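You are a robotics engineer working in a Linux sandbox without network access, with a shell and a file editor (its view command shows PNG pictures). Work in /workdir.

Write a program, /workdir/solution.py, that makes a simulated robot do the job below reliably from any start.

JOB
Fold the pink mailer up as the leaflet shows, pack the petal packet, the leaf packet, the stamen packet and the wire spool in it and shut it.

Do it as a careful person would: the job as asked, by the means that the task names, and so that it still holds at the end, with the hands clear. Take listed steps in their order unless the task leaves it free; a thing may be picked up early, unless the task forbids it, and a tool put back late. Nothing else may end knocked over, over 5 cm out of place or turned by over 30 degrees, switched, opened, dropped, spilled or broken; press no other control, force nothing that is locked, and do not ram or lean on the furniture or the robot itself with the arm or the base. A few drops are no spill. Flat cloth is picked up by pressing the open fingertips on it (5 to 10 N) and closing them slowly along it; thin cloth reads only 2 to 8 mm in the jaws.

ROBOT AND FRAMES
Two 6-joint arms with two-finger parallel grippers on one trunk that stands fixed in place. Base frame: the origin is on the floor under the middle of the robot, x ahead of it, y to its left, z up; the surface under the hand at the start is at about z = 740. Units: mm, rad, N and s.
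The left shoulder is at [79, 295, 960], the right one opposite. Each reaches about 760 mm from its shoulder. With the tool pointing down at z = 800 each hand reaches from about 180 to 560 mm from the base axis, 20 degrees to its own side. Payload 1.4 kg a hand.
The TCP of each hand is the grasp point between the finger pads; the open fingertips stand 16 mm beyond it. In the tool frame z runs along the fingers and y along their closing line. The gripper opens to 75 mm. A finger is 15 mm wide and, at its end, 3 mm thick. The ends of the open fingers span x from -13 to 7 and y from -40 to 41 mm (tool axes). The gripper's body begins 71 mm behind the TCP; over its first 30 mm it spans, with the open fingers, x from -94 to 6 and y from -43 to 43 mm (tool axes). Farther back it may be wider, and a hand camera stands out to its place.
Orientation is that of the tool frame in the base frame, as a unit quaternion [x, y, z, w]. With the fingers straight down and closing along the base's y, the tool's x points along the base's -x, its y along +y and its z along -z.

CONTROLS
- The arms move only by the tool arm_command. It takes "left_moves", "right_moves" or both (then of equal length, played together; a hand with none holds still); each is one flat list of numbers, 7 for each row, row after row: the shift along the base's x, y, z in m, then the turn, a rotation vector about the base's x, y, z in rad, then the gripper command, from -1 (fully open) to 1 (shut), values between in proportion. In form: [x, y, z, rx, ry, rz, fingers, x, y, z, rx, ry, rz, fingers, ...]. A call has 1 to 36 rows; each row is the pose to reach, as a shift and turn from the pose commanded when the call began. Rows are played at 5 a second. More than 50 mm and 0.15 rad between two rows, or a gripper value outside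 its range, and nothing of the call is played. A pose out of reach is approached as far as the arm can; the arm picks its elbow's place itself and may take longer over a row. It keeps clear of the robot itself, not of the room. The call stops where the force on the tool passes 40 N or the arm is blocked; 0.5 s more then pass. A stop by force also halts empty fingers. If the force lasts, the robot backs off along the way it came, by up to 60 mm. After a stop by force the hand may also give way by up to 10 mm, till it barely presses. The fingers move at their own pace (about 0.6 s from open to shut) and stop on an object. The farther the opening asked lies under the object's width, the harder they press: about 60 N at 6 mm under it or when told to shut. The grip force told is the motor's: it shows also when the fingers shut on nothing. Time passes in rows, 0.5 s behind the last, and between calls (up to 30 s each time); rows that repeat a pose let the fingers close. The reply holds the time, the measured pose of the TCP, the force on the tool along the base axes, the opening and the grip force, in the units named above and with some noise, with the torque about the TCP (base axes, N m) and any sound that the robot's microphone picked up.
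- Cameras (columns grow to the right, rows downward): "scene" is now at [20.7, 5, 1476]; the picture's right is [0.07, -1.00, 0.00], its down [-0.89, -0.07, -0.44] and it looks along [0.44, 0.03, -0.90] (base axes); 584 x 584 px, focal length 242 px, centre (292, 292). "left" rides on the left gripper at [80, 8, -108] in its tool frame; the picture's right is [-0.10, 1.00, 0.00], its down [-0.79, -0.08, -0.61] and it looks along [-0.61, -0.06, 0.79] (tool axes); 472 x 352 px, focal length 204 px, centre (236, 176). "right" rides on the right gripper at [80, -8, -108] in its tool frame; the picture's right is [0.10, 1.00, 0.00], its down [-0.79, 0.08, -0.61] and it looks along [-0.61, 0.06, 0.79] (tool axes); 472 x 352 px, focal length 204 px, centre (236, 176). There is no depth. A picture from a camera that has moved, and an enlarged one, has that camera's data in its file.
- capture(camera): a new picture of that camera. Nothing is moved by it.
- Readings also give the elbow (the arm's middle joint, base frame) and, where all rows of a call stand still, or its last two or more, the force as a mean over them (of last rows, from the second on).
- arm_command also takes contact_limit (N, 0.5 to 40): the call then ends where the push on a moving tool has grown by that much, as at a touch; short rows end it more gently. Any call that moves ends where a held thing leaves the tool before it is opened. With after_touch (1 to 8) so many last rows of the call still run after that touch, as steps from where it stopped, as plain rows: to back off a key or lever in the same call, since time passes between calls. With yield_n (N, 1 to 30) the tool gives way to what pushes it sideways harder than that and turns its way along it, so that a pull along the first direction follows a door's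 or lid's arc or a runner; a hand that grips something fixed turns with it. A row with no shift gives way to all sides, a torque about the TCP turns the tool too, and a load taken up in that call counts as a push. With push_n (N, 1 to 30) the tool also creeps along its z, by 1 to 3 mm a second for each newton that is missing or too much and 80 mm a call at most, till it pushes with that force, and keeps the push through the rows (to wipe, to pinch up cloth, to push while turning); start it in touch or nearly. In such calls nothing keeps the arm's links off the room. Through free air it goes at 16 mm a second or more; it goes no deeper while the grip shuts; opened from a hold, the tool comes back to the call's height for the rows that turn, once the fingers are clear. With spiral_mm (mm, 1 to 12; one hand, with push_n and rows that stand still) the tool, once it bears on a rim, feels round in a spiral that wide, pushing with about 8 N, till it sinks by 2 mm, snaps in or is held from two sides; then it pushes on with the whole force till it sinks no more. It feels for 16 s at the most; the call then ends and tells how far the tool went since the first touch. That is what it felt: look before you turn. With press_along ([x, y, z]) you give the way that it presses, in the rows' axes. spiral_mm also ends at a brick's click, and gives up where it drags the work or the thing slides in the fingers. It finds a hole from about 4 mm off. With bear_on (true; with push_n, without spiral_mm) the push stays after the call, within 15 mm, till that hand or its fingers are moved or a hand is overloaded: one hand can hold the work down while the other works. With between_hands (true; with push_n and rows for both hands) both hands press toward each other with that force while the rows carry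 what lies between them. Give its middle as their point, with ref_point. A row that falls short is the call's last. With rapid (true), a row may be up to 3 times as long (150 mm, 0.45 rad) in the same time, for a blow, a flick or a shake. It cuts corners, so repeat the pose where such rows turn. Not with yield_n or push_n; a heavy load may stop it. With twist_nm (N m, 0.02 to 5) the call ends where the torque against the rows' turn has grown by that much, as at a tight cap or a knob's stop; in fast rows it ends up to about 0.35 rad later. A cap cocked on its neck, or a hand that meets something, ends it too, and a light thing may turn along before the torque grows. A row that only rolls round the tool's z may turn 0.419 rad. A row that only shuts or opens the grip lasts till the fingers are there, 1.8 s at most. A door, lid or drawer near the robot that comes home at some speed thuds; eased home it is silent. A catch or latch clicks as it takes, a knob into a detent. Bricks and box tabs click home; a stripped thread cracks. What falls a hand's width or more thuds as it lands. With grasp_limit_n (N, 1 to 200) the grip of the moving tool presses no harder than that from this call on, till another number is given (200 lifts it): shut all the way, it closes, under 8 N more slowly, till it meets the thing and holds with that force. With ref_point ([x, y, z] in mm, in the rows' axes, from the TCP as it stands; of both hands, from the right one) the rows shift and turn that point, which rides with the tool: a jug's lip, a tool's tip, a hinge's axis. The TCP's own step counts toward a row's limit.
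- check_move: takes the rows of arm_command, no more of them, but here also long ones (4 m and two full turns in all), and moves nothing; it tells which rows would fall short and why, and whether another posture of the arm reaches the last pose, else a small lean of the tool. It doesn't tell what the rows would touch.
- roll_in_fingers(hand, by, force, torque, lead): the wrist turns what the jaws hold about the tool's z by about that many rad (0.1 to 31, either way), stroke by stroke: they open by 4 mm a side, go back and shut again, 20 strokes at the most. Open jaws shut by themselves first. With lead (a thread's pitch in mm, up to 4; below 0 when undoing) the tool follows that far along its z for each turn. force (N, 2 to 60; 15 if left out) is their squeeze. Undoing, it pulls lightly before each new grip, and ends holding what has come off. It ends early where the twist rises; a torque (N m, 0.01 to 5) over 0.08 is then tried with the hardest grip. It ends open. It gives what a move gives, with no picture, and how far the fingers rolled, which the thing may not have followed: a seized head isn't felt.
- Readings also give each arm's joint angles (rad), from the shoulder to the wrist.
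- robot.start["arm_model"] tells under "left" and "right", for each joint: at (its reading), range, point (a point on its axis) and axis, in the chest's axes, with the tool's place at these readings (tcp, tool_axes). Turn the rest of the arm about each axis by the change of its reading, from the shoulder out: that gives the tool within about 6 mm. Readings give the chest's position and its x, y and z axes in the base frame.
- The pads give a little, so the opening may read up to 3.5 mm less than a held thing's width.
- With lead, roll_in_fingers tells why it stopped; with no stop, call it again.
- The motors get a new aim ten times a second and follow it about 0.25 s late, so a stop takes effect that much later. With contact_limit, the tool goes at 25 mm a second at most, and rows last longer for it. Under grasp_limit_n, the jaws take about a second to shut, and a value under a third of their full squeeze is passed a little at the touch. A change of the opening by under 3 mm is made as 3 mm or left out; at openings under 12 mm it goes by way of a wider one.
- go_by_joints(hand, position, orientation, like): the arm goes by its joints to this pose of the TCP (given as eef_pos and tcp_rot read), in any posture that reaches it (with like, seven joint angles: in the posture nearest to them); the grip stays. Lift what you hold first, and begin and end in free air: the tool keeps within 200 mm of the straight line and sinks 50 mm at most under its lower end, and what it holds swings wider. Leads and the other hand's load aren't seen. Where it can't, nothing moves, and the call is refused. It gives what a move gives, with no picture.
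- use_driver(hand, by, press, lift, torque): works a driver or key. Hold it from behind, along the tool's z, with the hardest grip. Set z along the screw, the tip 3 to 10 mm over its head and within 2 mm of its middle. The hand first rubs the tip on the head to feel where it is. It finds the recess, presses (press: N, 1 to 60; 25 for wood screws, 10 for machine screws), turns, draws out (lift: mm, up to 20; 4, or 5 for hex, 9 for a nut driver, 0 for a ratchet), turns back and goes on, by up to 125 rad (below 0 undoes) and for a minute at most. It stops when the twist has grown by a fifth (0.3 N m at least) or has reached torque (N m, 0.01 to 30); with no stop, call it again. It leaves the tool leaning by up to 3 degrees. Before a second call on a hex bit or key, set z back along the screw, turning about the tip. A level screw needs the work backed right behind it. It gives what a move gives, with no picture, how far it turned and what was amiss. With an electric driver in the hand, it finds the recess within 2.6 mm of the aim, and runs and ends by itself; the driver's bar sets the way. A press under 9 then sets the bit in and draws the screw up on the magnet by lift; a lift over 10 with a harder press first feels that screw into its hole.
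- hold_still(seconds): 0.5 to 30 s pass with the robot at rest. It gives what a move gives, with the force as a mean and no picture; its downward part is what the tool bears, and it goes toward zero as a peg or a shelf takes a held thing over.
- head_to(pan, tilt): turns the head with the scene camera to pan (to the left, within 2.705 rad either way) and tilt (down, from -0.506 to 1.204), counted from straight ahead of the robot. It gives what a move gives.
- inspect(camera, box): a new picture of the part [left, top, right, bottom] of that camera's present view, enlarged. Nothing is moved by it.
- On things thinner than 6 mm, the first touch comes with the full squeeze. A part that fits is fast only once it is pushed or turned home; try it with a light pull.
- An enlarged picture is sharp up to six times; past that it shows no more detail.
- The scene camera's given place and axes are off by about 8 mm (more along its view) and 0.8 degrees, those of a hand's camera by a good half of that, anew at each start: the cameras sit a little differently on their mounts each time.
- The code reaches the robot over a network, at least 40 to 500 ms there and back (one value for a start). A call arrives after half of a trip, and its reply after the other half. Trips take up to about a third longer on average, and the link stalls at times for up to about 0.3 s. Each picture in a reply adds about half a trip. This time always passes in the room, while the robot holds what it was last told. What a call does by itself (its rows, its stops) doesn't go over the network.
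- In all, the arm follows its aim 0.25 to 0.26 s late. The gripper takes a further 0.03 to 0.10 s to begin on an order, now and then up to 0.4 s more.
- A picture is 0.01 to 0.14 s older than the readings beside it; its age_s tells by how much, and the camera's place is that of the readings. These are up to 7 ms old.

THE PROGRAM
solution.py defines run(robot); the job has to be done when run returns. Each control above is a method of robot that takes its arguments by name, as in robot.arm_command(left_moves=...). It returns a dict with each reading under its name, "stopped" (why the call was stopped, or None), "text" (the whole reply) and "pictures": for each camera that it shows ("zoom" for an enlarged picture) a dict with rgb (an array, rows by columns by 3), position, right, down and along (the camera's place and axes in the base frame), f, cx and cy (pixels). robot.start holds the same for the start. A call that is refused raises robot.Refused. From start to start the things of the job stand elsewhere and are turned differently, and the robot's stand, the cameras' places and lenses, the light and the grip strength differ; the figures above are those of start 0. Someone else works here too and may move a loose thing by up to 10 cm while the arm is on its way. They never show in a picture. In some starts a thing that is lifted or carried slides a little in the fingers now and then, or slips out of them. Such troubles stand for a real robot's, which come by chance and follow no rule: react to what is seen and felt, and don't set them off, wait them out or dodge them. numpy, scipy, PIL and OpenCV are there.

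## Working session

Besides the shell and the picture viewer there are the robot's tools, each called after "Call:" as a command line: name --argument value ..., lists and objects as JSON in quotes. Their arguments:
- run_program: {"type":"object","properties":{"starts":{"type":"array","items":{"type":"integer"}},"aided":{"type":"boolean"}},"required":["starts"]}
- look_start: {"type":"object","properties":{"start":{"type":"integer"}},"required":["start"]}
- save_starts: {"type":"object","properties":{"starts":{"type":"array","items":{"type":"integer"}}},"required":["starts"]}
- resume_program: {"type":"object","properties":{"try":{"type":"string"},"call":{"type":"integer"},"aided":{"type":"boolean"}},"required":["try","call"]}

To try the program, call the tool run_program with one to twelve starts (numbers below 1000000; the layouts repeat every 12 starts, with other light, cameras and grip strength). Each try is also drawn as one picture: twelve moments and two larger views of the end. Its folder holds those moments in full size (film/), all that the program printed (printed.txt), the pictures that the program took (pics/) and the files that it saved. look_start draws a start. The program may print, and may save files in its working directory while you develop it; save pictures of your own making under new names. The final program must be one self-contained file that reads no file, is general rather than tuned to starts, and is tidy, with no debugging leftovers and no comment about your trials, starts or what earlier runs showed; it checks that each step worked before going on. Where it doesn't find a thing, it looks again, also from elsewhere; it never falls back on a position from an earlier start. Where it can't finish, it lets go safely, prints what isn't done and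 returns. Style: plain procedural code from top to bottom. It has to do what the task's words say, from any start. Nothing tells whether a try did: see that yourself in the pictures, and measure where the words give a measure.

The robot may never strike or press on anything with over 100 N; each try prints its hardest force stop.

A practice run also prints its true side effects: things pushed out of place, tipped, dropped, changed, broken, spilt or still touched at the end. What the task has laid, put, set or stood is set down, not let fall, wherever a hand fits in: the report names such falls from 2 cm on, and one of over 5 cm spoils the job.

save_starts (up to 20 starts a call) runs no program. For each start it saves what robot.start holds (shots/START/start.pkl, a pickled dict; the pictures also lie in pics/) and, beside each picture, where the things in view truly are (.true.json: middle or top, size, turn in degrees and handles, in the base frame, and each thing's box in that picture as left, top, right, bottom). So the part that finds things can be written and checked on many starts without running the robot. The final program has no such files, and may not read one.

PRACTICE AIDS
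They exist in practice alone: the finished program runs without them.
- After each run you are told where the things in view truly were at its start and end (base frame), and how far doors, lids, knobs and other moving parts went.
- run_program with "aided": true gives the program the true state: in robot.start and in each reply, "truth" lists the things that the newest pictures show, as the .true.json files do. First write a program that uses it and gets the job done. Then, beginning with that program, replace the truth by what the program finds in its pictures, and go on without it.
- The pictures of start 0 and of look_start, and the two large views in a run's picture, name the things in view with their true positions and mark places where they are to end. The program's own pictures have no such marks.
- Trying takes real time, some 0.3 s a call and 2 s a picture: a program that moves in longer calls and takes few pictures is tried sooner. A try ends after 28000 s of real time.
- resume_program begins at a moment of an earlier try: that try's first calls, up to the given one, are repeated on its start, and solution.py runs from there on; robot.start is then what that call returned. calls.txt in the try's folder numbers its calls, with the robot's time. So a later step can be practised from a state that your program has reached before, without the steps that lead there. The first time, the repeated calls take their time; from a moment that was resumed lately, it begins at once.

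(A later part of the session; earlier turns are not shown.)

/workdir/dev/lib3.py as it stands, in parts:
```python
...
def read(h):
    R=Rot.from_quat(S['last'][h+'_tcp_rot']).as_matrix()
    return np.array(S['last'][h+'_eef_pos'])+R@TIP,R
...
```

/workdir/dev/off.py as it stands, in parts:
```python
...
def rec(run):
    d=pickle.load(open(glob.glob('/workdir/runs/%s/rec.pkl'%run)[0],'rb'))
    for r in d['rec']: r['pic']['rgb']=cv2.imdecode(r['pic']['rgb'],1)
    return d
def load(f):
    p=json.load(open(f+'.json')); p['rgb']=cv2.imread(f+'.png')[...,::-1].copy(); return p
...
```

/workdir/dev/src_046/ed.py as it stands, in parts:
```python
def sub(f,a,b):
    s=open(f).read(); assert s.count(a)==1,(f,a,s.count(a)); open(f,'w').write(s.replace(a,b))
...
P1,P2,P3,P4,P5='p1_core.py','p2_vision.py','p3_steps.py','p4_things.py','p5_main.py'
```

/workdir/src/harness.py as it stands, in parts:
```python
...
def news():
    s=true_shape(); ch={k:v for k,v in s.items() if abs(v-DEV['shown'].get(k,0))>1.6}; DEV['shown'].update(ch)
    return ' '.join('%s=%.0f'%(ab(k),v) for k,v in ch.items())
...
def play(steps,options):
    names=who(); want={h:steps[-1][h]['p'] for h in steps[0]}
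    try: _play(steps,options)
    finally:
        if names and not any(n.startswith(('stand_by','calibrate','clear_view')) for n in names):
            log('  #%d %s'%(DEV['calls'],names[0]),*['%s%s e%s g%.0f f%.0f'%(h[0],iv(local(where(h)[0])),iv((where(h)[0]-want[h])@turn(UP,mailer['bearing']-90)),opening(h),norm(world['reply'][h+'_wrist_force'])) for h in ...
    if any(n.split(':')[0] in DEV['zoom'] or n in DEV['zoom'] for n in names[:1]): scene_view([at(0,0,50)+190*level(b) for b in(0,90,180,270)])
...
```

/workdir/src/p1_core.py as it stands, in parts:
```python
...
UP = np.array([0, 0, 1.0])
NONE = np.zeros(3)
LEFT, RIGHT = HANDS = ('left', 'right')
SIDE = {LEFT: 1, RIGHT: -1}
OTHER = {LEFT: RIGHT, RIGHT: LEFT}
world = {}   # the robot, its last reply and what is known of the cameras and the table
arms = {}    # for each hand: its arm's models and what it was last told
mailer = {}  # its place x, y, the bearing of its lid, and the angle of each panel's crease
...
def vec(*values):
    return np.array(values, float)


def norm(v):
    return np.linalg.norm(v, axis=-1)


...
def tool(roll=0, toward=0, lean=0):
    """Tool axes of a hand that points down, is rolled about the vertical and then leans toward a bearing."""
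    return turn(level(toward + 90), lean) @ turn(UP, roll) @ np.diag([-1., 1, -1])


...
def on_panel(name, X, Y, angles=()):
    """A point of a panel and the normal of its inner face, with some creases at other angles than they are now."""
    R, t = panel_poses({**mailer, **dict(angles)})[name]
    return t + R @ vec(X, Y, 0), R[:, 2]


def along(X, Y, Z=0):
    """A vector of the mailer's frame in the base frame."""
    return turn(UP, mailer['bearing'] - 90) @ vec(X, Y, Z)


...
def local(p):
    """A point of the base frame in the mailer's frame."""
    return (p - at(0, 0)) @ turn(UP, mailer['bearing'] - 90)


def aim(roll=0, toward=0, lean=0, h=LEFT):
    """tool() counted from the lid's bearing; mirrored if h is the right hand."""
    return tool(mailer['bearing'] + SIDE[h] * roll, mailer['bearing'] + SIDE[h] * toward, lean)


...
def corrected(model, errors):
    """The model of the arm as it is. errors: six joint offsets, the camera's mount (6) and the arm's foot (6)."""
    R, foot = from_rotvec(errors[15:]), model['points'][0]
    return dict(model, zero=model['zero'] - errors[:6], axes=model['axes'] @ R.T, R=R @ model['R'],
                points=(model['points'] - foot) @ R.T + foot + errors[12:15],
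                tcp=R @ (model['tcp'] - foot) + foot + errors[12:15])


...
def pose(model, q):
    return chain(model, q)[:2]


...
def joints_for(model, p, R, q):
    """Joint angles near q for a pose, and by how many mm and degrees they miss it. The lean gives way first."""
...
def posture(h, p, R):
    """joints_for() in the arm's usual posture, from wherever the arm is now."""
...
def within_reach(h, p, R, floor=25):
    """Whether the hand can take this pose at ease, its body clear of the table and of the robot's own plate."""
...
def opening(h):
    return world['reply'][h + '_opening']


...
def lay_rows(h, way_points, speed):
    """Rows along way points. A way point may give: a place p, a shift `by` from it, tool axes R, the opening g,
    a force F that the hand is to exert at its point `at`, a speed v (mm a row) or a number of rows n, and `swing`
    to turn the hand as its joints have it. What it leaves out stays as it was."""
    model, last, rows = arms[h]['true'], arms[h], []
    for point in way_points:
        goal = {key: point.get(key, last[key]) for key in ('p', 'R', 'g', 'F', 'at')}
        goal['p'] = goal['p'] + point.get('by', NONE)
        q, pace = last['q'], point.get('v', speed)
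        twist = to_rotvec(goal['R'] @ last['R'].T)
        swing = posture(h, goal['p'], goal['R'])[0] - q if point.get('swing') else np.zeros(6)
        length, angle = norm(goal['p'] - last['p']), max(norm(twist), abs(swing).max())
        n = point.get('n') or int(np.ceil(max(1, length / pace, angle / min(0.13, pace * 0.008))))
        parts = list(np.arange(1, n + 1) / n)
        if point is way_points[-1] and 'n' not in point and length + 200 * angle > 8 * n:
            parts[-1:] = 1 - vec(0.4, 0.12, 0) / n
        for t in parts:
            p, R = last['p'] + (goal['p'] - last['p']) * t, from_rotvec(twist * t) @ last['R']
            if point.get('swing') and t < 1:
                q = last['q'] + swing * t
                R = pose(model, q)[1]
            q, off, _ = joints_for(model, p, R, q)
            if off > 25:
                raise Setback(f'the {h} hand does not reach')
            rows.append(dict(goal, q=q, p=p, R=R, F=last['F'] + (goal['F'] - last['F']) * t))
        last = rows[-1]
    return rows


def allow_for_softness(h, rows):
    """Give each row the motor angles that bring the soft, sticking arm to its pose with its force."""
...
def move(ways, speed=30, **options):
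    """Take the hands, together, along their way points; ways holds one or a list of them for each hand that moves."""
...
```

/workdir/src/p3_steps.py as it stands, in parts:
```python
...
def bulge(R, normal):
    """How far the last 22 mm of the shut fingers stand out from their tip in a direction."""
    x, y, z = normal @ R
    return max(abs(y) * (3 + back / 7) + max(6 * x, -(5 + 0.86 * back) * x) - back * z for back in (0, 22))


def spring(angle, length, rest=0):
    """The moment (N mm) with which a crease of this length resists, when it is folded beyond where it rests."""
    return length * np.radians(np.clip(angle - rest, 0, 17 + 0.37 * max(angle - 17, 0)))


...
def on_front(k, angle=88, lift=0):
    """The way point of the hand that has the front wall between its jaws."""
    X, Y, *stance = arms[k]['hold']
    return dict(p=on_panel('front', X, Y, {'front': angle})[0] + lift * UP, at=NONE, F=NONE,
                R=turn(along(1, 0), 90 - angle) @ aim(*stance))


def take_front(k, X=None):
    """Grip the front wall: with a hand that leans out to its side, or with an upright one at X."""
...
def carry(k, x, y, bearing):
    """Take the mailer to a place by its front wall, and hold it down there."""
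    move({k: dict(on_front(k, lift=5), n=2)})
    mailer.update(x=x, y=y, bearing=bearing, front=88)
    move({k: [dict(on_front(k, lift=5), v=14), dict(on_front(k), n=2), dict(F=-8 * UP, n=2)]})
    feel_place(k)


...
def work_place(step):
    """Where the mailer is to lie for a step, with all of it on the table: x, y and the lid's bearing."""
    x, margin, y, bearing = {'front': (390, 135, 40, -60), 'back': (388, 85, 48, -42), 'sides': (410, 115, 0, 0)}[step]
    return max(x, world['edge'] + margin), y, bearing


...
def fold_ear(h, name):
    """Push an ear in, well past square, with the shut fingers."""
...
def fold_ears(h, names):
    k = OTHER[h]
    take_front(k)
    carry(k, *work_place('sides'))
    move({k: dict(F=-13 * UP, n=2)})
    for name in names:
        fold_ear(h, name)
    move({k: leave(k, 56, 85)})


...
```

```bash
cd /workdir && sed -n '266,273p' runs/048_start5/calls.txt | cut -c1-400; cat src/b.sh; cat > dev/x4.py <<'EOF'
exec(open('/workdir/dev/off.py').read())
exec(open('/workdir/src/p3_steps.py').read())
d=pickle.load(open('/workdir/runs/048_start5/rec.pkl','rb'))
s=pickle.loads(zlib.decompress(base64.b85decode(d['states'][262]))); mailer.update(s['mailer']); mailer.update(x=410,y=0,bearing=0)
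h=LEFT; name='left back ear'
for hh in HANDS:
    a=arms[hh]=dict(s['arms'][hh]); a['true']=corrected(a['read'],a['errors']); print(hh,a['errors']*np.r_[[57.3]*6,[1]*3,[57.3]*3,[1]*3,[57.3]*3])
a=arms[h]
def pushing(angles, rest, gap=0, v=12):
    for angle in angles:
        stance = [np.interp(angle, (0, 40, 70, 100, 125, 146), column) for column in (
            (9, 24, 43, 14, 2, 1), (88, 115, 134, 145, 165, 182), (50, 54, 55, 55, 50, 50))]
        R, (p, normal) = aim(*stance, h=h), on_panel(name, -131 * SIDE[h], 78.5, {name: angle})
        yield dict(p=p - normal * (1.5 + gap + bulge(R, normal)), R=R, g=0, at=NONE, v=v, F=normal * spring(angle, 57, rest) / 36)
p=vec(330,380,930); a.update(p=p,R=tool(),g=0,F=NONE,at=NONE,q=posture(h,p,tool())[0],way=np.zeros(6))
start=next(pushing([-28],0,20)); out=-1
rows=lay_rows(h,[dict(start, by=along(60 * out, 0, 50), swing=True, v=40), dict(start, by=along(30 * out, 0, 5)), dict(start, v=20),*pushing((-20,10,30,50),-20)],30)
allow_for_softness(h,rows)
print(a['true']['limits'].T*1000)
for r in rows: print(np.round(r['q']*1000),np.round(r['way'],1),np.round(local(r['p'])),np.round(local(pose(a['true'],r['q'])[0])-local(r['p'])))
EOF
python3 dev/x4.py
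```

```text
266 520.6 s arm_command
267 521.6 s arm_command
268 526.4 s arm_command
269 529.2 s arm_command
270 529.4 s capture
271 529.5 s inspect
272 531.2 s arm_command
273 531.3 s capture
#!/bin/bash
# b.sh ['dev python code'] [RUN CALL]: dev build
cd /workdir/src; cat p1_core.py p2_vision.py p3_steps.py p4_things.py p5_main.py harness.py > ../solution.py
echo "$1" >> ../solution.py
if [ -n "$2" ]; then python3 -c "
import pickle,glob;d=pickle.load(open(glob.glob('/workdir/runs/$2/rec.pkl')[0],'rb'))['states'];print('DEV[\"resume\"]=%r'%d[$3])" >> ../solution.py; fi
python3 -m pyflakes ../solution.py 2>/dev/null | grep -v redefinition | head; python3 -m py_compile ../solution.py
left [ -0.3  -0.1  -0.3  -6.4  -0.4   0.9   0.9   0.5   0.8   0.   -0.1  -0.  -27.7   7.4   0.3   0.2  -1.2   0.3]
right [ -0.1  -0.4  -0.3   4.1  -1.6   1.8  -0.4  -0.6   4.7   0.   -0.2   0.   16.3   8.9 -12.7  -0.1  -1.7  -0.2]
[[-2523.1 -1475.9   300.  -1475.9    94.9 -1999.5]
 [ 2959.4  1999.5  2994.3  1475.9  3046.7  1999.5]]
[-179.  387. 1583. 1313. 1499. -190.] [ 1.  1. -1. -1. -1.  1.] [-361.  -63.  178.] [ 0. -0.  0.]
[-160.  451. 1547. 1288. 1419. -157.] [ 1.  1. -1. -1. -1.  1.] [-342.  -45.  166.] [-0.  0.  0.]
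[-142.  520. 1504. 1263. 1340. -125.] [ 1.  1. -1. -1. -1.  1.] [-322.  -28.  155.] [ 0. -0.  0.]
[-125.  594. 1453. 1241. 1260.  -93.] [ 1.  1. -1. -1. -1.  1.] [-303.  -10.  143.] [ 0. -0.  0.]
[-108.  675. 1392. 1223. 1181.  -61.] [ 1.  1. -1. -1. -1.  1.] [-284.    7.  131.] [ 0. -0. -0.]
[ -91.  763. 1318. 1211. 1101.  -30.] [ 1.  1. -1. -1. -1.  1.] [-265.   24.  119.] [-0.  0.  0.]
[ -74.  860. 1228. 1206. 1022.    2.] [ 1.  1. -1. -1. -1.  1.] [-245.   42.  107.] [ 0. -0.  0.]
[ -56.  967. 1117. 1213.  942.   34.] [ 1.  1. -1.  1. -1.  1.] [-226.   59.   95.] [ 0. -0.  0.]
[ -38. 1089.  973. 1236.  863.   66.] [ 1.  1. -1.  1. -1.  1.] [-207.   77.   84.] [-0.  0.  0.]
[ -19. 1239.  771. 1290.  783.  100.] [ 1.  1. -1.  1. -1.  1.] [-188.   94.   72.] [ 0. -0. -0.]
[  -1. 1521.  300. 1476.  695.  133.] [ 1.  1. -1.  1. -1.  1.] [-169.  112.   60.] [ 0.  1. -0.]
[  16. 1528.  300. 1476.  730.  148.] [ 1.  1. -1.  1.  1.  1.] [-163.  112.   51.] [-1. -3.  1.]
[  23. 1554.  300. 1432.  702.  159.] [ 1.  1. -1. -1. -1.  1.] [-157.  112.   42.] [ 0. -0. -0.]
[  34. 1572.  300. 1406.  702.  173.] [ 1.  1. -1. -1. -1.  1.] [-151.  112.   33.] [ 0. -0.  0.]
[  46. 1589.  300. 1378.  702.  188.] [ 1.  1. -1. -1. -1.  1.] [-145.  112.   24.] [ 0. -0.  0.]
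[  57. 1607.  300. 1349.  701.  204.] [ 1.  1. -1. -1. -1.  1.] [-139.  112.   15.] [ 0. -0.  0.]
[  85. 1612.  300. 1318.  701.  242.] [ 1.  1. -1. -1. -1.  1.] [-124.  112.   12.] [ 0. -0.  0.]
[ 113. 1602.  330. 1268.  702.  283.] [ 1.  -1.   1.  -1.  -0.3  1. ] [-109.  112.   10.] [-0.  0. -0.]
[ 105. 1470.  594. 1145.  702.  271.] [-1.  -1.   1.  -1.  -0.6 -1. ] [-113.  104.   12.] [ 0. -0.  0.]
[  98. 1401.  730. 1088.  702.  259.] [-1.  -1.   1.  -1.  -0.9 -1. ] [-118.   97.   14.] [-0.  0. -0.]
[  89. 1346.  836. 1047.  701.  246.] [-1. -1.  1. -1. -1. -1.] [-123.   89.   16.] [-0.  0.  0.]
[  82. 1250. 1029.  911.  699.  279.] [-1. -1.  1. -1. -1.  1.] [-126.   81.   18.] [ 0. -0.  0.]
[  74. 1173. 1184.  794.  696.  311.] [-1. -1.  1. -1. -1.  1.] [-129.   73.   20.] [-0. -0.  0.]
[  66. 1106. 1319.  687.  695.  344.] [-1. -1.  1. -1. -1.  1.] [-132.   65.   22.] [-0.  0.  0.]
[  65. 1029. 1485.  501.  703.  431.] [-1. -1.  1. -1.  1.  1.] [-132.   61.   23.] [ 0. -0. -0.]
[  65.  963. 1633.  323.  717.  518.] [-0.8 -1.   1.  -1.   1.   1. ] [-131.   56.   24.] [ 0. -0. -0.]
[  67.  909. 1765.  152.  736.  603.] [ 0.5 -1.   1.  -1.   1.   1. ] [-130.   51.   26.] [ 0. -0. -0.]
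[  76.  865. 1879.   -4.  772.  699.] [ 1. -1.  1. -1.  1.  1.] [-128.   48.   27.] [ 0. -0. -0.]
[  87.  828. 1982. -150.  814.  790.] [ 1. -1.  1. -1.  1.  1.] [-126.   44.   27.] [ 0. -0. -0.]
[  95.  809. 2039. -234.  842.  841.] [ 1. -1.  1. -1.  1.  1.] [-125.   42.   28.] [-0. -0. -0.]
[  99.  801. 2065. -271.  856.  865.] [ 1. -1.  1. -1.  1.  1.] [-124.   41.   28.] [-0. -0.  0.]
[ 100.  798. 2076. -287.  862.  875.] [ 1. -1.  1. -1.  1.  1.] [-124.   40.   28.] [-0.  0.  0.]
```

```bash
cd /workdir && cat > dev/x5.py <<'EOF'
exec(open('/workdir/dev/x4.py').read().split('p=vec(330')[0])
def pushing(h,name,angles,rest,gap=0):
    front='front' in name
    for angle in angles:
        stance = (75,90,40) if front else [np.interp(angle, (0, 40, 70, 100, 125, 146), column) for column in (
            (9, 24, 43, 14, 2, 1), (88, 115, 134, 145, 165, 182), (50, 54, 55, 55, 50, 50))]
        R, (p, normal) = aim(*stance, h=h), on_panel(name, -131 * SIDE[h], -86 if front else 78.5, {name: angle})
        yield dict(p=p - normal * (1.5 + gap + bulge(R, normal)), R=R, g=0, at=NONE, v=12, F=NONE)
for h in HANDS:
  for x,y,b in ((410,0,0),(425,0,0),(400,0,20),(415,0,20),(400,0,30),(415,0,30),(400,20,20),(400,-20,20)):
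    mailer.update(x=x,y=y*SIDE[h],bearing=b*SIDE[h],back=76); out=[]
    for name in (h+' back ear',h+' front ear'):
        a=arms[h]; W=[next(pushing(h,name,[-28 if 'back' in name else -8],0,20)),*pushing(h,name,(-20,10,30,50,70,85,100,115,128,138,146),0)]
        Q=np.array([posture(h,w['p'],w['R'])[0] for w in W])
        out.append('j3min %.2f dq %s ok %s'%(Q[:,2].min(),np.round(abs(np.diff(Q,axis=0)).max(0),2).tolist(),''.join('01'[int(within_reach(h,w['p'],w['R'],floor=0))] for w in W)))
    k=OTHER[h]; arms[k]['hold']=(-38 * SIDE[k], -80.5, -90 * SIDE[k], 90 * SIDE[k], 35); w=on_front(k)
    print(h,x,y,b,*out,'holder',within_reach(k,w['p'],w['R'],floor=0))
EOF
python3 dev/x5.py
```

```text
left [ -0.3  -0.1  -0.3  -6.4  -0.4   0.9   0.9   0.5   0.8   0.   -0.1  -0.  -27.7   7.4   0.3   0.2  -1.2   0.3]
right [ -0.1  -0.4  -0.3   4.1  -1.6   1.8  -0.4  -0.6   4.7   0.   -0.2   0.   16.3   8.9 -12.7  -0.1  -1.7  -0.2]
left 410 0 0 j3min 0.34 dq [0.14, 0.25, 0.49, 0.53, 0.28, 0.27] ok 011111111111 j3min 1.95 dq [0.05, 0.05, 0.16, 0.14, 0.0, 0.06] ok 111111111111 holder True
left 425 0 0 j3min 0.30 dq [0.14, 0.31, 0.62, 0.55, 0.28, 0.27] ok 011111111111 j3min 1.87 dq [0.04, 0.06, 0.16, 0.14, 0.0, 0.06] ok 111111111111 holder True
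left 400 0 20 j3min 1.70 dq [0.15, 0.12, 0.27, 0.43, 0.3, 0.24] ok 111111111111 j3min 2.34 dq [0.09, 0.02, 0.06, 0.04, 0.0, 0.0] ok 000000000000 holder True
left 415 0 20 j3min 1.61 dq [0.14, 0.12, 0.28, 0.43, 0.29, 0.24] ok 111111111111 j3min 2.28 dq [0.09, 0.02, 0.06, 0.04, 0.0, 0.0] ok 000000000000 holder True
left 400 0 30 j3min 1.83 dq [0.19, 0.09, 0.22, 0.42, 0.33, 0.24] ok 111111111111 j3min 2.34 dq [0.1, 0.03, 0.05, 0.04, 0.0, 0.0] ok 000000000000 holder True
left 415 0 30 j3min 1.78 dq [0.18, 0.09, 0.23, 0.4, 0.32, 0.24] ok 111111111111 j3min 2.29 dq [0.1, 0.02, 0.05, 0.04, 0.0, 0.0] ok 000000000000 holder True
left 400 20 20 j3min 1.68 dq [0.15, 0.12, 0.28, 0.45, 0.29, 0.24] ok 111111111111 j3min 2.40 dq [0.1, 0.01, 0.06, 0.1, 0.01, 0.05] ok 000000000000 holder True
left 400 -20 20 j3min 1.71 dq [0.15, 0.11, 0.26, 0.41, 0.3, 0.24] ok 111111111111 j3min 2.28 dq [0.09, 0.02, 0.06, 0.04, 0.0, 0.0] ok 000000000000 holder True
right 410 0 0 j3min 1.08 dq [0.16, 0.18, 0.39, 0.5, 0.3, 0.28] ok 111111111111 j3min 2.16 dq [0.05, 0.05, 0.15, 0.14, 0.0, 0.06] ok 111111111111 holder True
right 425 0 0 j3min 0.92 dq [0.16, 0.19, 0.41, 0.51, 0.29, 0.28] ok 111111111111 j3min 2.09 dq [0.05, 0.06, 0.16, 0.14, 0.0, 0.06] ok 111111111111 holder True
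right 400 0 20 j3min 1.93 dq [0.18, 0.11, 0.27, 0.45, 0.32, 0.26] ok 111111111111 j3min 2.55 dq [0.1, 0.04, 0.06, 0.07, 0.02, 0.03] ok 000000000000 holder True
right 415 0 20 j3min 1.85 dq [0.17, 0.12, 0.27, 0.44, 0.31, 0.25] ok 111111111111 j3min 2.50 dq [0.1, 0.03, 0.06, 0.07, 0.01, 0.03] ok 000000000000 holder True
right 400 0 30 j3min 2.01 dq [0.24, 0.14, 0.23, 0.46, 0.37, 0.27] ok 111100111111 j3min 2.55 dq [0.12, 0.04, 0.05, 0.04, 0.01, 0.0] ok 000000000000 holder True
right 415 0 30 j3min 1.97 dq [0.22, 0.12, 0.22, 0.44, 0.36, 0.26] ok 111111111111 j3min 2.50 dq [0.11, 0.04, 0.05, 0.04, 0.01, 0.0] ok 000000000000 holder True
right 400 20 20 j3min 1.91 dq [0.18, 0.12, 0.28, 0.46, 0.31, 0.27] ok 111111111111 j3min 2.61 dq [0.14, 0.03, 0.09, 0.18, 0.03, 0.12] ok 001111100000 holder True
right 400 -20 20 j3min 1.95 dq [0.19, 0.11, 0.26, 0.43, 0.32, 0.25] ok 111111111111 j3min 2.49 dq [0.1, 0.03, 0.06, 0.04, 0.01, 0.0] ok 000000000000 holder True
```

```bash
cd /workdir/src && cat ed.py && python3 - <<'EOF'
from ed import *
sub(P1,"""        swing = posture(h, goal['p'], goal['R'])[0] - q if point.get('swing') else np.zeros(6)
""","""        swing = (posture(h, goal['p'], goal['R']) if point.get('swing') else joints_for(model, goal['p'], goal['R'], q))[0] - q
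""")
sub(P3,"""            R, (p, normal) = aim(*stance, h=h), on_panel(name, -131 * SIDE[h], -86 if front else 78.5, {name: angle})
            yield dict(p=p - normal * (1.5 + gap + bulge(R, normal)), R=R, g=0, at=NONE, v=12,
                       F=normal * spring(angle, 57, rest) / 36)
""","""            R, lever = aim(*stance, h=h), 36 if front else np.interp(angle, (70, 100), (32, 36))
            p, normal = on_panel(name, -(95 + lever) * SIDE[h], -86 if front else 78.5, {name: angle})
            yield dict(p=p - normal * (1.5 + gap + bulge(R, normal)), R=R, g=0, at=NONE, v=12 if front else 7,
                       F=normal * spring(angle, 57, rest) / lever)
""")
sub(P3,"""    take_front(k)
    carry(k, *work_place('sides'))
    move({k: dict(F=-13 * UP, n=2)})
    for name in names:
        fold_ear(h, name)
""","""    take_front(k)
    for name in names:
        carry(k, work_place('sides')[0], 0, 15 * SIDE[h] * ('back' in name))
        move({k: dict(F=-13 * UP, n=2)})
        fold_ear(h, name)
""")
sub('harness.py',"""opening(h),norm(world['reply'][h+'_wrist_force'])) for h in want],'|',news())""","""opening(h),norm(world['reply'][h+'_wrist_force']))+(' STRETCH%.1f'%j3[h] if j3[h]<.75 else '') for h in want],'|',news())""")
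sub('harness.py',"""want={h:steps[-1][h]['p'] for h in steps[0]}""","""want={h:steps[-1][h]['p'] for h in steps[0]}; j3={h:min(s[h]['q'][2] for s in steps) for h in want}""")
EOF
cat p4_things.py; cat ../dev/dry2.py | head -50
```

```text
def sub(f,a,b):
    s=open(f).read(); assert s.count(a)==1,(f,a,s.count(a)); open(f,'w').write(s.replace(a,b))
def cut(f,a,b,new):
    s=open(f).read(); i=s.index(a); j=s.index(b,i) if b else len(s); open(f,'w').write(s[:i]+new+s[j:])
P1,P2,P3,P4,P5='p1_core.py','p2_vision.py','p3_steps.py','p4_things.py','p5_main.py'
# ---------------------------------------------------------------- the things to pack

# For each thing, in the order of packing: where the fingertips come down in the box, how far they then slide, the
# hand's lean, and how far in front of the thing's middle they grip it.
SLOTS = {'petal packet': ((-41, 0), (0, 0), 30, 5), 'leaf packet': ((14, 0), (-19, 0), 30, 4),
         'stamen packet': ((43, 6), (0, 5), 30, 13), 'wire spool': ((45, -27), (0, 4), 18, 0)}
GRIP_HEIGHT = 6


def nearer_hand(place):
    return LEFT if place[1] > 0 else RIGHT


def find_things():
    """Note the place of each thing that lies in view outside the box."""
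    clear_view()
    overview = table_view()
    places = {name: locate(name, overview) for name in SIZES if name not in world['packed']}
    world['things'] = {name: place for name, place in places.items() if place is not None}
    stand_by()


def free_of_others(name, points, margin):
    return all(norm(np.array(points)[:, :2] - place[:2]).min() > np.hypot(*SIZES[other][:2]) / 2 + margin
               for other, place in world['things'].items() if other != name)


def round_thing(place, twist, span, lean, ahead):
    """The way point of the open hand round a thing, rolled by `twist` against it."""
    roll = place[2] + twist
    return dict(p=vec(*place[:2], TABLE + GRIP_HEIGHT) - ahead * level(roll), R=tool(roll, roll + 180, lean),
                g=min(span + 28, 75), at=NONE)


def choose_grip(h, name, place, leans, exact, ahead=0):
    """The last arguments of round_thing() for a grip that the hand can take, or None.
    If exact, the jaws close squarely on the long sides."""
    length, width, _ = SIZES[name]
    if length == width:
        twists = [(wrap(roll - place[2]), width) for roll in (0, -30, 30, -60, 60, -90, 90, -120, 120)]
    else:
        twists = [(0, width)] + [(12, width), (-12, width), (90, length)] * (not exact)
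        twists = [(twist + flip, span) for twist, span in twists for flip in (0, 180)]
    for grip in ((*twist, lean, ahead) for twist in twists for lean in leans):
        p, R, g, _ = round_thing(place, *grip).values()
        if (free_of_others(name, [p + R[:, 1] * g / 2, p - R[:, 1] * g / 2], 10)
                and within_reach(h, p, R) and within_reach(h, p + 40 * UP, R)):
            return grip
    return None


def take_thing(h, name, *manner):
    """Hover over a thing till the hand's camera shows it at rest, grip it and lift it a little."""
    place = world['things'][name]
    for _ in range(4):
        grip = choose_grip(h, name, place, *manner)
        if grip is None:
            break
        move({h: [dict(round_thing(place, *grip), by=40 * UP, swing=True), dict(n=1)]}, speed=40)
        before = place
        place = find_thing(placed(hand_view(h), arms[h]['true'], arms[h]['errors']), name, arms[h]['colours'])
        if place is None:
            break
        place[2] = before[2] + wrap(place[2] - before[2], 180) * (name != 'wire spool')
        if norm(place - before) < 16:
            point = round_thing(place, *grip)
            move({h: [dict(point, by=28 * UP, n=2), dict(point, v=12)]})
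            move({h: dict(g=0, n=7)}, grasp_limit_n=12)
            if not -7 < opening(h) - grip[1] < 6:
                break
            move({h: dict(by=28 * UP, v=14)})
            return grip
    raise Setback(f'the {name} could not be gripped')


def set_down(h, name, way, clearance):
    """Carry what the hand holds along way points, set it down and let go."""
    move({h: way}, speed=25)
    if opening(h) < SIZES[name][1] - 8:
        raise Setback(f'the {name} has slipped out')
    move({h: [dict(F=-1.0 * UP, n=2), dict(g=opening(h) + clearance, n=4), dict(F=NONE, n=1), dict(by=90 * UP, v=18)]})


def park(name):
    """Put a thing aside, out of the way of the folding and ready to be packed."""
    h = nearer_hand(world['things'][name])
    spots = [vec(max(365, world['edge'] + 60) + x, y * SIDE[h], TABLE + GRIP_HEIGHT)
             for y in (440, 480) for x in (0, 105, 50, 150)]
    spots = [spot for spot in spots if free_of_others(name, [spot], 55)
             and on_table([spot[:2] + 35 * level(bearing)[:2] for bearing in (0, 90, 180, 270)]).all()]
    if not spots:
        raise Setback(f'there is no room for the {name}')
    twist, _, lean, _ = take_thing(h, name, (15, 0, 30, -24, 40), False)
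    rolls = (-30 * SIDE[h], 0) if name == 'wire spool' else sorted((wrap(twist), wrap(twist + 180)), key=abs)
    poses = [(spot, tool(roll + off, roll + off + 180, lean)) for off in (0, 25, -25, 50, -50, 90)
             for spot in spots for roll in rolls]
    p, R = next((pose for pose in poses if within_reach(h, *pose)), (arms[h]['p'] - 28 * UP, arms[h]['R']))
    set_down(h, name, [dict(p=p + 28 * UP, R=R, swing=True), dict(p=p, v=10)], 20)


def packing_grip(name):
    """choose_grip()'s last arguments for a grip that fits into the box."""
    return SLOTS[name][2:3], True, SLOTS[name][3]


def pack(name):
    """Take a thing, lift it over the side wall and set it down in its slot."""
    h, ((X, Y), slide, lean, _) = nearer_hand(world['things'][name]), SLOTS[name]
    take_thing(h, name, *packing_grip(name))
    set_down(h, name, [dict(p=beside(h, 190, Y - 15, 34), R=aim(0, 180, lean), swing=True),
                       dict(p=beside(h, 170, Y - 15, 88)), dict(p=at(X, Y - 15, 88)), dict(p=at(X, Y, 84), v=8),
                       dict(p=at(X, Y, 30), v=12), dict(by=-UP * (25 - GRIP_HEIGHT), v=7),
                       dict(by=along(*slide), n=5), dict(by=-2 * UP, n=2)], 9)


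def in_box(view, name):
    for hull in coloured_patches(view, name, world['colours']):
        X, Y, _ = local(cast(view, hull[:, 0], TABLE + 20).mean(0))
        if abs(X) < 80 and abs(Y) < 50:
            return True
    return False


# dry2.py START [steps to check...]: dry run without pictures; reports clearances of free-air rows
import sys,pickle,json
import numpy as np
for f in('p1_core','p2_vision','p3_steps','p4_things','p5_main'): exec(compile(open('/workdir/src/%s.py'%f).read(),f,'exec'))
exec(open('/workdir/dev/geo2.py').read())
S0=int(sys.argv[1]); CHECK=sys.argv[2:]; EDGE=[210,210,210,215,260,220,310,295,195,200,210,210][S0]
t=json.load(open('/workdir/shots/%d/pics/000_scene.true.json'%S0)); TR={x['name']:x for x in (t if isinstance(t,list) else t.get('things',t))}
TH={n:vec(*TR[n]['centre'][:2],TR[n]['yaw']) for n in SIZES}
class Fake:
    Refused=KeyboardInterrupt
    def __init__(s): s.start=pickle.load(open('/workdir/shots/0/start.pkl','rb')); s.r={k:v for k,v in s.start.items() if k!='pictures'}; s.r['text']=''; s.t=0; s.n=0
    def arm_command(s,**kw): s.n+=1; return s.r
    def hold_still(s,seconds): s.t+=seconds; return s.r
    def go_by_joints(s,**k): return s.r
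rb=Fake(); worst={}; cur={}
def names():
    f=sys._getframe(2); out=[]
    while f: out.append((f.f_code.co_name,f.f_lineno-f.f_code.co_firstlineno)); f=f.f_back
    return [n for n in out if n[0] not in('move','play')]
_lay=lay_rows
def lay_rows(h,pts,speed):
    keep=dict(arms[h]); out=[]
    for w in pts:
        rs=_lay(h,[w,dict(n=1)] if w is not pts[-1] else [w],speed); rs=rs if w is pts[-1] else rs[:-1]
        for r in rs:
            r['free']=bool(w.get('swing')); p,R=pose(arms[h]['true'],r['q']); e=norm(p-r['p']),np.degrees(norm(to_rotvec(R@r['R'].T)))
            if e[0]>2 or e[1]>4 and not(r['free'] and r is not rs[-1]): k=h[0]+' UNREACH %s:%d'%names()[0]; worst[k]=max(worst.get(k,(0,)),(round(sum(e)),round(e[0]),pts.index(w) if 0 else [x is w for x in pts].index(True)))
        arms[h].update(rs[-1]); out+=rs
    arms[h].update(keep); return out
_play=play
def play(steps,options):
    nm=names()[0]; tag='%s:%d'%nm; rb.t+=len(steps)*.2+.8
    if cur.get('step') in CHECK or 'all' in CHECK:
      for i,st in enumerate(steps):
        cl={}
        for h in HANDS:
            r=st.get(h,arms[h]); p,R=pose(arms[h]['true'],r['q']); P=hand_cloud(h,*r['told'],r['g'])[1][::3]; cl[h]=np.vstack([P,arm_cloud(arms[h]['read'],r['motors'],16)])
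            if h not in st: continue
            d=norm(np.maximum(abs(P)-(160,450,850),0)).min(); note={'plate':d} if d<25 else {}
            if r.get('free') or nm[0] in('set_down','take_thing',*CHECK[1:]) or nm==('take_panel',2) : note.update(clear(h,p,R,r['g'],mailer,lim=12 if r.get('free') else 3,q=r['q']))
            for k,v in note.items(): k='%s %s %s'%(tag,h[0],k); worst[k]=min(worst.get(k,99),round(v))
        d=cKDTree(cl[LEFT]).query(cl[RIGHT],distance_upper_bound=60)[0].min()
        if d<35:
            j=cKDTree(cl[LEFT]).query(cl[RIGHT])[0].argmin(); worst[tag+' hands']=min(worst.get(tag+' hands',(99,)),(round(d),*[int(x) for x in local(cl[RIGHT][j])]))
    world['clicks'][world['listening']]+=2*(nm[0]=='press_side'); rb.r['right_finger_force']=9
    for h,r in steps[-1].items():
        a=arms[h]; pu,w=torques(a['read'],r['q'],r['F'],r['at']); q=r['q']-FLEX*(w-pu)+BACKLASH*r['way']; p,R=pose(a['read'],q); g=r['g']
        if g==0: g={'get_under_front':66,'take_thing':cur.get('w',0),'set_down':cur.get('w',0)}.get(nm[0],2)
        rb.r.update({h+'_joint angles':list(np.insert(q,2,0)),h+'_eef_pos':p-R@TIP,h+'_tcp_rot':Rotation.from_matrix(R).as_quat(),h+'_opening':g})
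    _play(steps,options)
```

```bash
cd /workdir/src && cat p2_vision.py
```

```text
# ---------------------------------------------------------------- pictures

def as_view(picture):
    """A picture as its camera's data, its brightness, and how red and how blue it is against green."""
    rgb = np.log(cv2.GaussianBlur(picture['rgb'].astype(np.float32), (0, 0), 0.7) + 8)
    return dict(position=np.array(picture['position'], float), f=picture['f'], centre=vec(picture['cx'], picture['cy']),
                axes=np.column_stack([picture['right'], picture['down'], picture['along']]),
                bright=np.exp(rgb.max(2)), red=rgb[..., 0] - rgb[..., 1], blue=rgb[..., 2] - rgb[..., 1])


def project(view, points):
    """Column and row of points of the base frame, counted from the middle of the first pixel."""
    seen = (points - view['position']) @ view['axes']
    return view['centre'] - 0.5 + view['f'] * seen[..., :2] / np.maximum(seen[..., 2:], 1)


def cast(view, pixels, z=TABLE):
    """The points at height z that these pixels show."""
    rays = np.insert((pixels + 0.5 - view['centre']) / view['f'], 2, 1, axis=-1) @ view['axes'].T
    return view['position'] + rays * (z - view['position'][2]) / rays[..., 2:]


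def sample(image, pixels, outside=0.0):
    return map_coordinates(image, [pixels[..., 1], pixels[..., 0]], order=1, cval=outside)


def shifted(view, errors):
    return dict(view, position=view['position'] + errors[:3], axes=from_rotvec(errors[3:6]) @ view['axes'])


def scene_view(points):
    """A picture of the scene camera, enlarged to these points."""
    pixels = project(world['scene'], np.array(points))
    box = np.clip(np.r_[pixels.min(0), pixels.max(0) + 1], 0, np.tile(2 * world['scene']['centre'], 2))
    reply = world['robot'].inspect(camera='scene', box=[int(edge) for edge in box])
    return shifted(as_view(reply['pictures']['zoom']), world['scene errors'])


def hand_view(h):
    """A picture of a hand's camera, with the camera's place in the tool frame and the links' angles."""
    view, (p, R) = as_view(world['robot'].capture(camera=h)['pictures'][h]), pose(arms[h]['read'], motor_angles(h))
    return dict(view, position=(view['position'] - p) @ R, axes=R.T @ view['axes'], q=link_angles(h))


def placed(view, model, errors):
    """A hand_view() with the camera's place in the base frame."""
    p, R = pose(model, view['q'])
    return dict(view, position=p + R @ (view['position'] + errors[6:9]),
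                axes=R @ from_rotvec(errors[9:12]) @ view['axes'])


def over_table(view, far):
    """The mask of a picture's part that shows the room in front of the robot, up to x = far."""
    x, y, _ = cast(view, np.indices(view['red'].shape)[::-1].T).T
    return (x > 150) & (x < far) & (abs(y) < 500)


def learn_colours(views):
    """Redness and blueness of the card and of the table's wood, as this camera has them."""
    red, blue, bright = np.hstack([np.array([view['red'], view['blue'], view['bright']])[:, over_table(view, 640)]
                                   for view in views])
    warm = (red > 0.14) & (red < 0.6) & (blue > -1) & (blue < 0.3) & (bright > 90)
    split = -0.2
    for _ in range(8):
        card, wood = (vec(np.median(red[warm & part]), np.median(blue[warm & part]))
                      for part in (blue > split, blue < split))
        split = (card[1] + wood[1]) / 2
    return card, wood


def card_and_wood(view, colours):
    """Masks of what has the card's colour, also where it is overexposed, and of what has the wood's."""
    card, wood = colours
    red, blue, bright = view['red'], view['blue'], view['bright']
    bluer = blue > (card[1] + wood[1]) / 2
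    pink = (red > card[0] * 0.55) & (red < card[0] + 0.45) | (bright > 252) & (red + blue > card.sum() * 0.3)
    return pink & bluer & (bright > 22), ~bluer & (red > wood[0] * 0.4) & (bright > 50)


def largest(mask):
    _, labels, stats, _ = cv2.connectedComponentsWithStats(np.uint8(mask))
    return labels == 1 + np.argmax(np.r_[stats[1:, cv2.CC_STAT_AREA], 0])


def square(size):
    return np.ones((int(size) | 1,) * 2, np.uint8)


# ---------------------------------------------------------------- the mailer in a picture

def number_blank():
    """A map of the flat blank, a pixel a mm, that holds each panel's number; its origin is at (300, 300)."""
    numbers = np.full((600, 600), -1, np.int16)
    for number, (*_, outline) in enumerate(PANELS.values()):
        cv2.fillPoly(numbers, [np.int32(np.round(np.array(outline) + 300))], number)
    return numbers


def trace_cut_edges():
    """Points 4 mm apart on the blank's cut edges: their panels' numbers, places, outward normals, and whether
    they lie on the outline rather than in a slit."""
    found = []
    for number, (*_, outline) in enumerate(PANELS.values()):
        for a, b in zip(np.array(outline), np.roll(outline, -1, axis=0)):
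            length = norm(b - a)
            for t in np.arange(2, length - 1.9, 4) / length:
                point, out = a + (b - a) * t, vec(b[1] - a[1], a[0] - b[0]) / length
                free = [BLANK[tuple(np.int32(np.round(point + out * gap + 300))[::-1])] < 0 for gap in (1.6, 6)]
                if free[0]:
                    found.append((number, (*point, 0), (*out, 0), free[1]))
    return [np.array(column) for column in zip(*found)]


BLANK = number_blank()
EDGE_PANELS, EDGE_POINTS, EDGE_NORMALS, ON_OUTLINE = trace_cut_edges()
OUTLINES = [np.insert(np.array(outline, float), 2, 0, axis=1) for *_, outline in PANELS.values()]


def mark_card(view):
    """Add maps of the card's faces (1, else -1, and 0 where the background looks the same), of contours, and of
    cut edges, which show as thin pale lines."""
    mm = view['f'] / norm(vec(420, 0, TABLE + 60) - view['position'])
    first = world['first view']
    scale = view['f'] / first['f']
    enlarge = np.c_[scale * np.eye(2), view['centre'] - 0.5 - scale * (first['centre'] - 0.5)]
    was_pink, was_pale = (cv2.warpAffine(first[key], enlarge, view['red'].shape[::-1]) for key in ('pink', 'pale'))
    pink, wood = card_and_wood(view, world['colours'])
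    faces = np.select([pink, ~wood & (view['bright'] > 245)], [1 - was_pink, 1 - was_pale], -1).astype(np.float32)
    pale = np.clip(1 - view['red'] / world['colours'][0][0], 0, 0.7) / 0.7
    lines = cv2.morphologyEx(pale, cv2.MORPH_TOPHAT, square(7 * mm))
    slope = np.hypot(*np.gradient(np.log(view['bright']))) + np.hypot(*np.gradient(view['blue']))
    return dict(view, mm=mm, faces=faces, lines=cv2.GaussianBlur(lines, (0, 0), mm),
                contours=cv2.GaussianBlur(np.minimum(slope * 8, 1), (0, 0), mm))


def silhouette(view, poses):
    mask = np.zeros(view['faces'].shape, np.uint8)
    for outline, (R, t) in zip(OUTLINES, poses.values()):
        face = 1.5 * np.sign((view['position'] - t) @ R[:, 2]) * UP
        cv2.fillPoly(mask, [np.int32(8 * project(view, (outline + face) @ R.T + t))], 1, shift=3)
    return mask


def likeness(view, shape):
    """How well a mailer of this shape explains a picture: about the mm² of card that it accounts for."""
    poses = panel_poses(shape)
    mask = silhouette(view, poses)
    faces = cv2.mean(view['faces'], mask)[0] * cv2.countNonZero(mask) / view['mm'] ** 2

    R, t = (np.array(part) for part in zip(*poses.values()))
    eyes = np.einsum('pi,pij->pj', view['position'] - t, R)
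    near = 1.5 * np.sign(eyes) * UP
    rays = eyes[EDGE_PANELS] - EDGE_POINTS
    rays /= norm(rays)[:, None]
    facing, length = (rays * EDGE_NORMALS).sum(1), np.hypot((rays * EDGE_NORMALS).sum(1), rays[:, 2])
    points = EDGE_POINTS + near[EDGE_PANELS] * (facing < 0.2)[:, None]
    points = np.einsum('nij,nj->ni', R[EDGE_PANELS], points) + t[EDGE_PANELS]
    flat = (points[None] - t[:, None]) @ R
    part = flat[..., 2:] / (flat[..., 2:] - eyes[:, None, 2:] + 1e-9)
    through = np.clip(flat + (eyes[:, None] - flat) * part + 300.5, 0, 599).astype(int)
    hidden = ((BLANK[through[..., 1], through[..., 0]] == np.arange(len(R))[:, None]) & (part[..., 0] > 0.003)).any(0)
    pixels = project(view, points)
    return faces + ~hidden @ (40 * facing * (facing > 0.2) * (sample(view['lines'], pixels) - 0.15)
                              + 12 * length * (sample(view['contours'], pixels) - 0.3))


def fit_shape(view, shape, creases):
    """Change a shape's place and the angles of these creases till it explains the picture best.
    Where the picture tells little, a crease keeps its angle."""
    expected = {name: shape[name] for name in creases}
    most = {name: 115 if 'inner' in name else 93 if name == 'lid' else 102 for name in creases}
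    slides = [{'x': 1}, {'y': 1}, {'bearing': 0.5}]
    folds = [{name: 1} for name in creases]
    pairs = [{'back': 1, 'lid': -1.3}, {'lid': 1, 'tuck': -2}]
    pairs += [{h + ' outer': 1, h + other: -2} for h in HANDS for other in (' top', ' inner')]
    folds += [pair for pair in pairs if set(pair) <= set(creases)]

    def best_of(way, sizes):
        trials = [{**shape, **{key: shape[key] + size * part for key, part in way.items()}} for size in sizes]
        return max((trial for trial in trials if all(-45 < trial[name] < most[name] for name in creases)),
                   default=shape, key=lambda trial: likeness(view, trial) - sum(
                       5 * min(abs(trial[name] - angle), 30) for name, angle in expected.items()))

    for reach, ways in ((16, slides), (6, slides), (2, slides), (None, folds), (2, slides + folds), (None, folds),
                        (1, slides + folds), (0.5, slides + folds)):
        for _ in range(8 if reach else 1):
            before = shape
            for way in ways:
                shape = best_of(way, (0, -reach, reach) if reach else np.arange(-120, 121, 3))
            if shape == before:
                break
    return shape


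def unexplained(view, shape):
    """The share of the card in a picture that lies outside a shape."""
    card = largest(cv2.morphologyEx(np.uint8(view['faces'] > 0), cv2.MORPH_OPEN, square(5)))
    return 1 - cv2.dilate(silhouette(view, panel_poses(shape)), square(4 * view['mm']))[card].mean() if card.any() else 1


def search(view, shapes):
    """The place, anywhere in a picture, at which one of these shapes fits best."""
    def middle(mask):
        return cast(view, np.argwhere(mask)[:, ::-1].mean(0), TABLE + 20)

    card = largest(cv2.morphologyEx(np.uint8((view['faces'] > 0) & over_table(view, 800)), cv2.MORPH_OPEN, square(3)))
    if not card.any():
        raise Setback('the mailer is not in view')
    guesses = [dict(shape, x=420, y=0, bearing=bearing) for shape in shapes for bearing in range(-180, 180, 6)]
    for guess in guesses:
        guess['x'], guess['y'], _ = (420, 0, 0) + middle(card) - middle(silhouette(view, panel_poses(guess)))
    return fit_shape(view, max(guesses, key=lambda guess: likeness(view, guess)), [])


def mark_outside(view, colours):
    """Add a map of how many pixels each one lies outside the card (inside: below 0), and of where that is sure."""
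    card, wood = card_and_wood(view, colours)
    card = largest(cv2.morphologyEx(np.uint8(card), cv2.MORPH_OPEN, square(3)))
    wood = cv2.morphologyEx(np.uint8(wood), cv2.MORPH_OPEN, square(5)) > 0
    to_card, to_wood = (cv2.distanceTransform(np.uint8(~mask), cv2.DIST_L2, cv2.DIST_MASK_PRECISE)
                        for mask in (card, wood))
    hidden = cv2.morphologyEx(np.uint8(~card & ~wood), cv2.MORPH_OPEN, square(5))
    hidden[[0, -1]] = hidden[:, [0, -1]] = 1
    return dict(view, outside=cv2.GaussianBlur(to_card - to_wood, (0, 0), 1), sure=1.0 - cv2.dilate(hidden, square(9)))


def outline_pixels(view, shape):
    """Where the flat blank's outline lies in a picture; of an edge that faces the camera its foot shows."""
    R, t = panel_poses(shape)['floor']
    points, normals = EDGE_POINTS[ON_OUTLINE] @ R.T + t, EDGE_NORMALS[ON_OUTLINE] @ R.T
    points[:, 2] += np.where(((view['position'] - points) * normals).sum(1) > 0, -0.8, 1.5)
    return project(view, points)


def fit_outline(views, pixels_of, spreads):
    """The errors, of about these spreads, with which pixels_of(errors) lie on the blank's outline in all views,
    and the share of the outline that then does."""
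    errors = np.zeros(len(spreads))
    for tolerance in (20, 10, 5, 2.5, 1.5, 1.2):
        seen = [sample(view['sure'], pixels) > 0.5 for view, pixels in zip(views, pixels_of(errors))]

        def misfit(scaled):
            found = np.concatenate([sample(view['outside'], np.clip(pixels[use], 0, vec(*view['sure'].shape[::-1]) - 1))
                                    for view, pixels, use in zip(views, pixels_of(scaled * spreads), seen)])
            return np.r_[found / np.hypot(1, found / tolerance) / 4, scaled]

        fit = least_squares(misfit, errors / spreads + 1e-3, diff_step=1e-2, max_nfev=8)
        errors = fit.x * spreads
    return errors, np.mean(abs(fit.fun[:-len(spreads)]) < 0.25)


# ---------------------------------------------------------------- the things to pack in a picture

SIZES = {'petal packet': (64, 46, 18), 'leaf packet': (60, 36, 17), 'stamen packet': (50, 30, 17),
         'wire spool': (40, 40, 17)}


def coloured_patches(view, name, colours):
    """The hulls of the patches in a thing's colour that lie over the table, the largest first."""
    red, blue = view['red'] - colours[1][0], view['blue'] - colours[1][1]
    mask = {'petal packet': (red > 0.55) & (blue > 0.15), 'leaf packet': (red < -0.35) & (blue < 0.05),
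            'stamen packet': (red > -0.25) & (blue < -0.5), 'wire spool': (red < -0.38) & (blue > 0.55)}[name]
    mask = cv2.morphologyEx(np.uint8(mask & (view['bright'] > 35)), cv2.MORPH_CLOSE, square(5))
    patches = []
    for blob in cv2.findContours(mask, cv2.RETR_EXTERNAL, cv2.CHAIN_APPROX_NONE)[0]:
        hull = np.float32(cv2.convexHull(blob))
        outline = cast(view, hull[:, 0], TABLE + 10)
        area, (x, y, _) = cv2.contourArea(np.float32(outline[:, :2])), outline.mean(0)
        if 60 < area < 7000 and world['edge'] - 30 < x < world['edge'] + 520 and abs(y) < 660:
            patches.append((area, hull))
    return [hull for _, hull in sorted(patches, key=lambda patch: -patch[0])[:3]]


def coloured_corners(name, place):
    """Corners of a thing's coloured part: the whole of a packet, the round label of the spool."""
    length, width, height = SIZES[name]
    if length == width:
        corners = [16.5 * level(angle) + height * UP for angle in range(0, 360, 30)]
    else:
        corners = [(X * length / 2, Y * width / 2, Z * height) for X in (-1, 1) for Y in (-1, 1) for Z in (0, 1)]
    return np.array(corners) @ turn(UP, place[2]).T + (*place[:2], TABLE)


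def find_thing(view, name, colours):
    """A thing's x, y and the bearing of its long side, or None if the picture does not show it whole."""
    for hull in coloured_patches(view, name, colours):
        def overlap(place):
            outline = cv2.convexHull(np.float32(project(view, coloured_corners(name, place))))
            common = cv2.intersectConvexConvex(hull, outline)[0]
            return common / (cv2.contourArea(hull) + cv2.contourArea(outline) - common)

        x, y, _ = cast(view, hull[:, 0], TABLE + 10).mean(0)
        place = max((vec(x, y, bearing) for bearing in range(0, 180, 15)), key=overlap)
        for step in (6, 6, 3, 3, 1.5, 1.5, 0.7, 0.4):
            for way in np.diag([1, 1, 2]):
                place = max((place + way * step * k for k in (0, -1, 1)), key=overlap)
        if overlap(place) > 0.6:
            return place
    return None


# ---------------------------------------------------------------- looking round

def table_view():
    return scene_view([(x, y, TABLE) for x in (140, 900) for y in (-640, 640)])


def mailer_view():
    """A picture of the mailer as it is expected to be, with a margin."""
    corners = np.vstack([outline @ R.T + t for outline, (R, t) in zip(OUTLINES, panel_poses(mailer).values())])
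    return scene_view(np.vstack([corners + 50 * level(bearing) for bearing in (0, 90, 180, 270)]))


def locate(name, overview):
    """find_thing() in pictures enlarged to the patches of the thing's colour in an overview."""
    for hull in coloured_patches(overview, name, world['colours']):
        spot = cast(overview, hull[:, 0], TABLE + 10).mean(0)
        place = find_thing(scene_view([spot + 110 * level(bearing) for bearing in (0, 90, 180, 270)]), name,
                           world['colours'])
        if place is not None:
            return place
    return None


def survey():
    """Learn the colours, the table's extent and the background, and find the flat blank."""
    view = world['first view'] = table_view()
    world['colours'] = learn_colours([view])
    pink, wood = card_and_wood(view, world['colours'])
    blank = largest(cv2.morphologyEx(np.uint8(pink & over_table(view, 780)), cv2.MORPH_OPEN, square(5)))
    apart = cv2.dilate(np.uint8(blank), square(7)) == 0
    view['pink'], view['pale'] = (cv2.dilate(np.float32(mask & apart), square(3))
                                  for mask in (pink, ~wood & (view['bright'] > 150)))
    view['table'] = np.float32(blank | wood & (view['bright'] > 0.6 * np.median(view['bright'][wood])))
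    rows = [x for x in range(150, 400, 5) if np.mean(on_table([(x, y) for y in range(-300, 301, 10)])) < 0.7]
    world['edge'] = max(rows, default=150)
    mailer.update(search(mark_card(view), [{name: 0 for name in PANELS if name != 'floor'}]))


def find_mailer(creases):
    """Fit the mailer's place and these creases to a new picture, which is returned. If the mailer is not as
    expected, it is searched for on the whole table, also in the shape that it was last seen in."""
    for again in (False, True):
        if again:
            mailer.update(search(mark_card(table_view()), [mailer, world['last seen']]))
        view = mark_card(mailer_view())
        mailer.update(fit_shape(view, dict(mailer), creases))
        if unexplained(view, mailer) < 0.04:
            break
    world['last seen'] = dict(mailer)
    return view


def on_table(places):
    view = world['first view']
    return sample(view['table'], project(view, np.insert(np.array(places, float), 2, TABLE, axis=1))) > 0.5


def calibrate_scene_camera():
    """Fit the scene camera's mount, and the flat blank's place, to the blank's outline."""
    view = mark_outside(mailer_view(), world['colours'])

    def blank(errors):
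        return {**mailer, **{key: mailer[key] + error for key, error in zip(('x', 'y', 'bearing'), errors[6:])}}

    errors, share = fit_outline([view], lambda errors: [outline_pixels(shifted(view, errors), blank(errors))],
                                vec(8, 8, 12, 0.014, 0.014, 0.014, 40, 40, 5))
    if share < 0.6:
        raise Setback('the flat mailer was not found')
    world['scene errors'] = errors[:6]
    world['first view'] = shifted(world['first view'], errors)
    mailer.update(blank(errors))
    world['last seen'] = dict(mailer)


def calibrate_arm(h):
    """Look at the flat blank from many poses, and fit the arm's errors to those pictures."""
    chance, poses = np.random.default_rng(len(h)), []
    while len(poses) < 12:
        roll = -30 * SIDE[h] + chance.uniform(-100, 100)
        p = vec(390, (at(0, 40)[1] + 80 * SIDE[h]) / 2, TABLE) + chance.uniform((-70, -100, 50), (90, 100, 100))
        R = from_rotvec(chance.uniform(-0.65, 0.65, 3) * (1, 1, 0)) @ tool(roll)
        if within_reach(h, p, R, floor=70) and (p + HULL @ R.T)[:, 0].max() < 580:
            poses.append((roll, p, R))
    views = []
    for _, p, R in sorted(poses, key=lambda entry: entry[0]):
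        move({h: [dict(p=p + 15 * UP, R=R, g=0, swing=True), dict(p=p, n=2), dict(n=1)]}, speed=42)
        views.append(hand_view(h))
    stand_by(h)
    colours = learn_colours([placed(view, arms[h]['read'], np.zeros(18)) for view in views])
    views = [mark_outside(view, colours) for view in views]

    def pixels_of(errors):
        model = corrected(arms[h]['read'], errors)
        return [outline_pixels(placed(view, model, errors), mailer) for view in views]

    errors, share = fit_outline(views, pixels_of, np.repeat([0.03, 0.07, 5, 0.008, 20, 0.03], 3))
    if share < 0.7:
        raise Setback(f'the {h} hand did not see the mailer where it was expected')
    arms[h].update(true=corrected(arms[h]['read'], errors), errors=errors, colours=colours)
    arms[h]['p'], arms[h]['R'] = pose(arms[h]['true'], arms[h]['q'])
```

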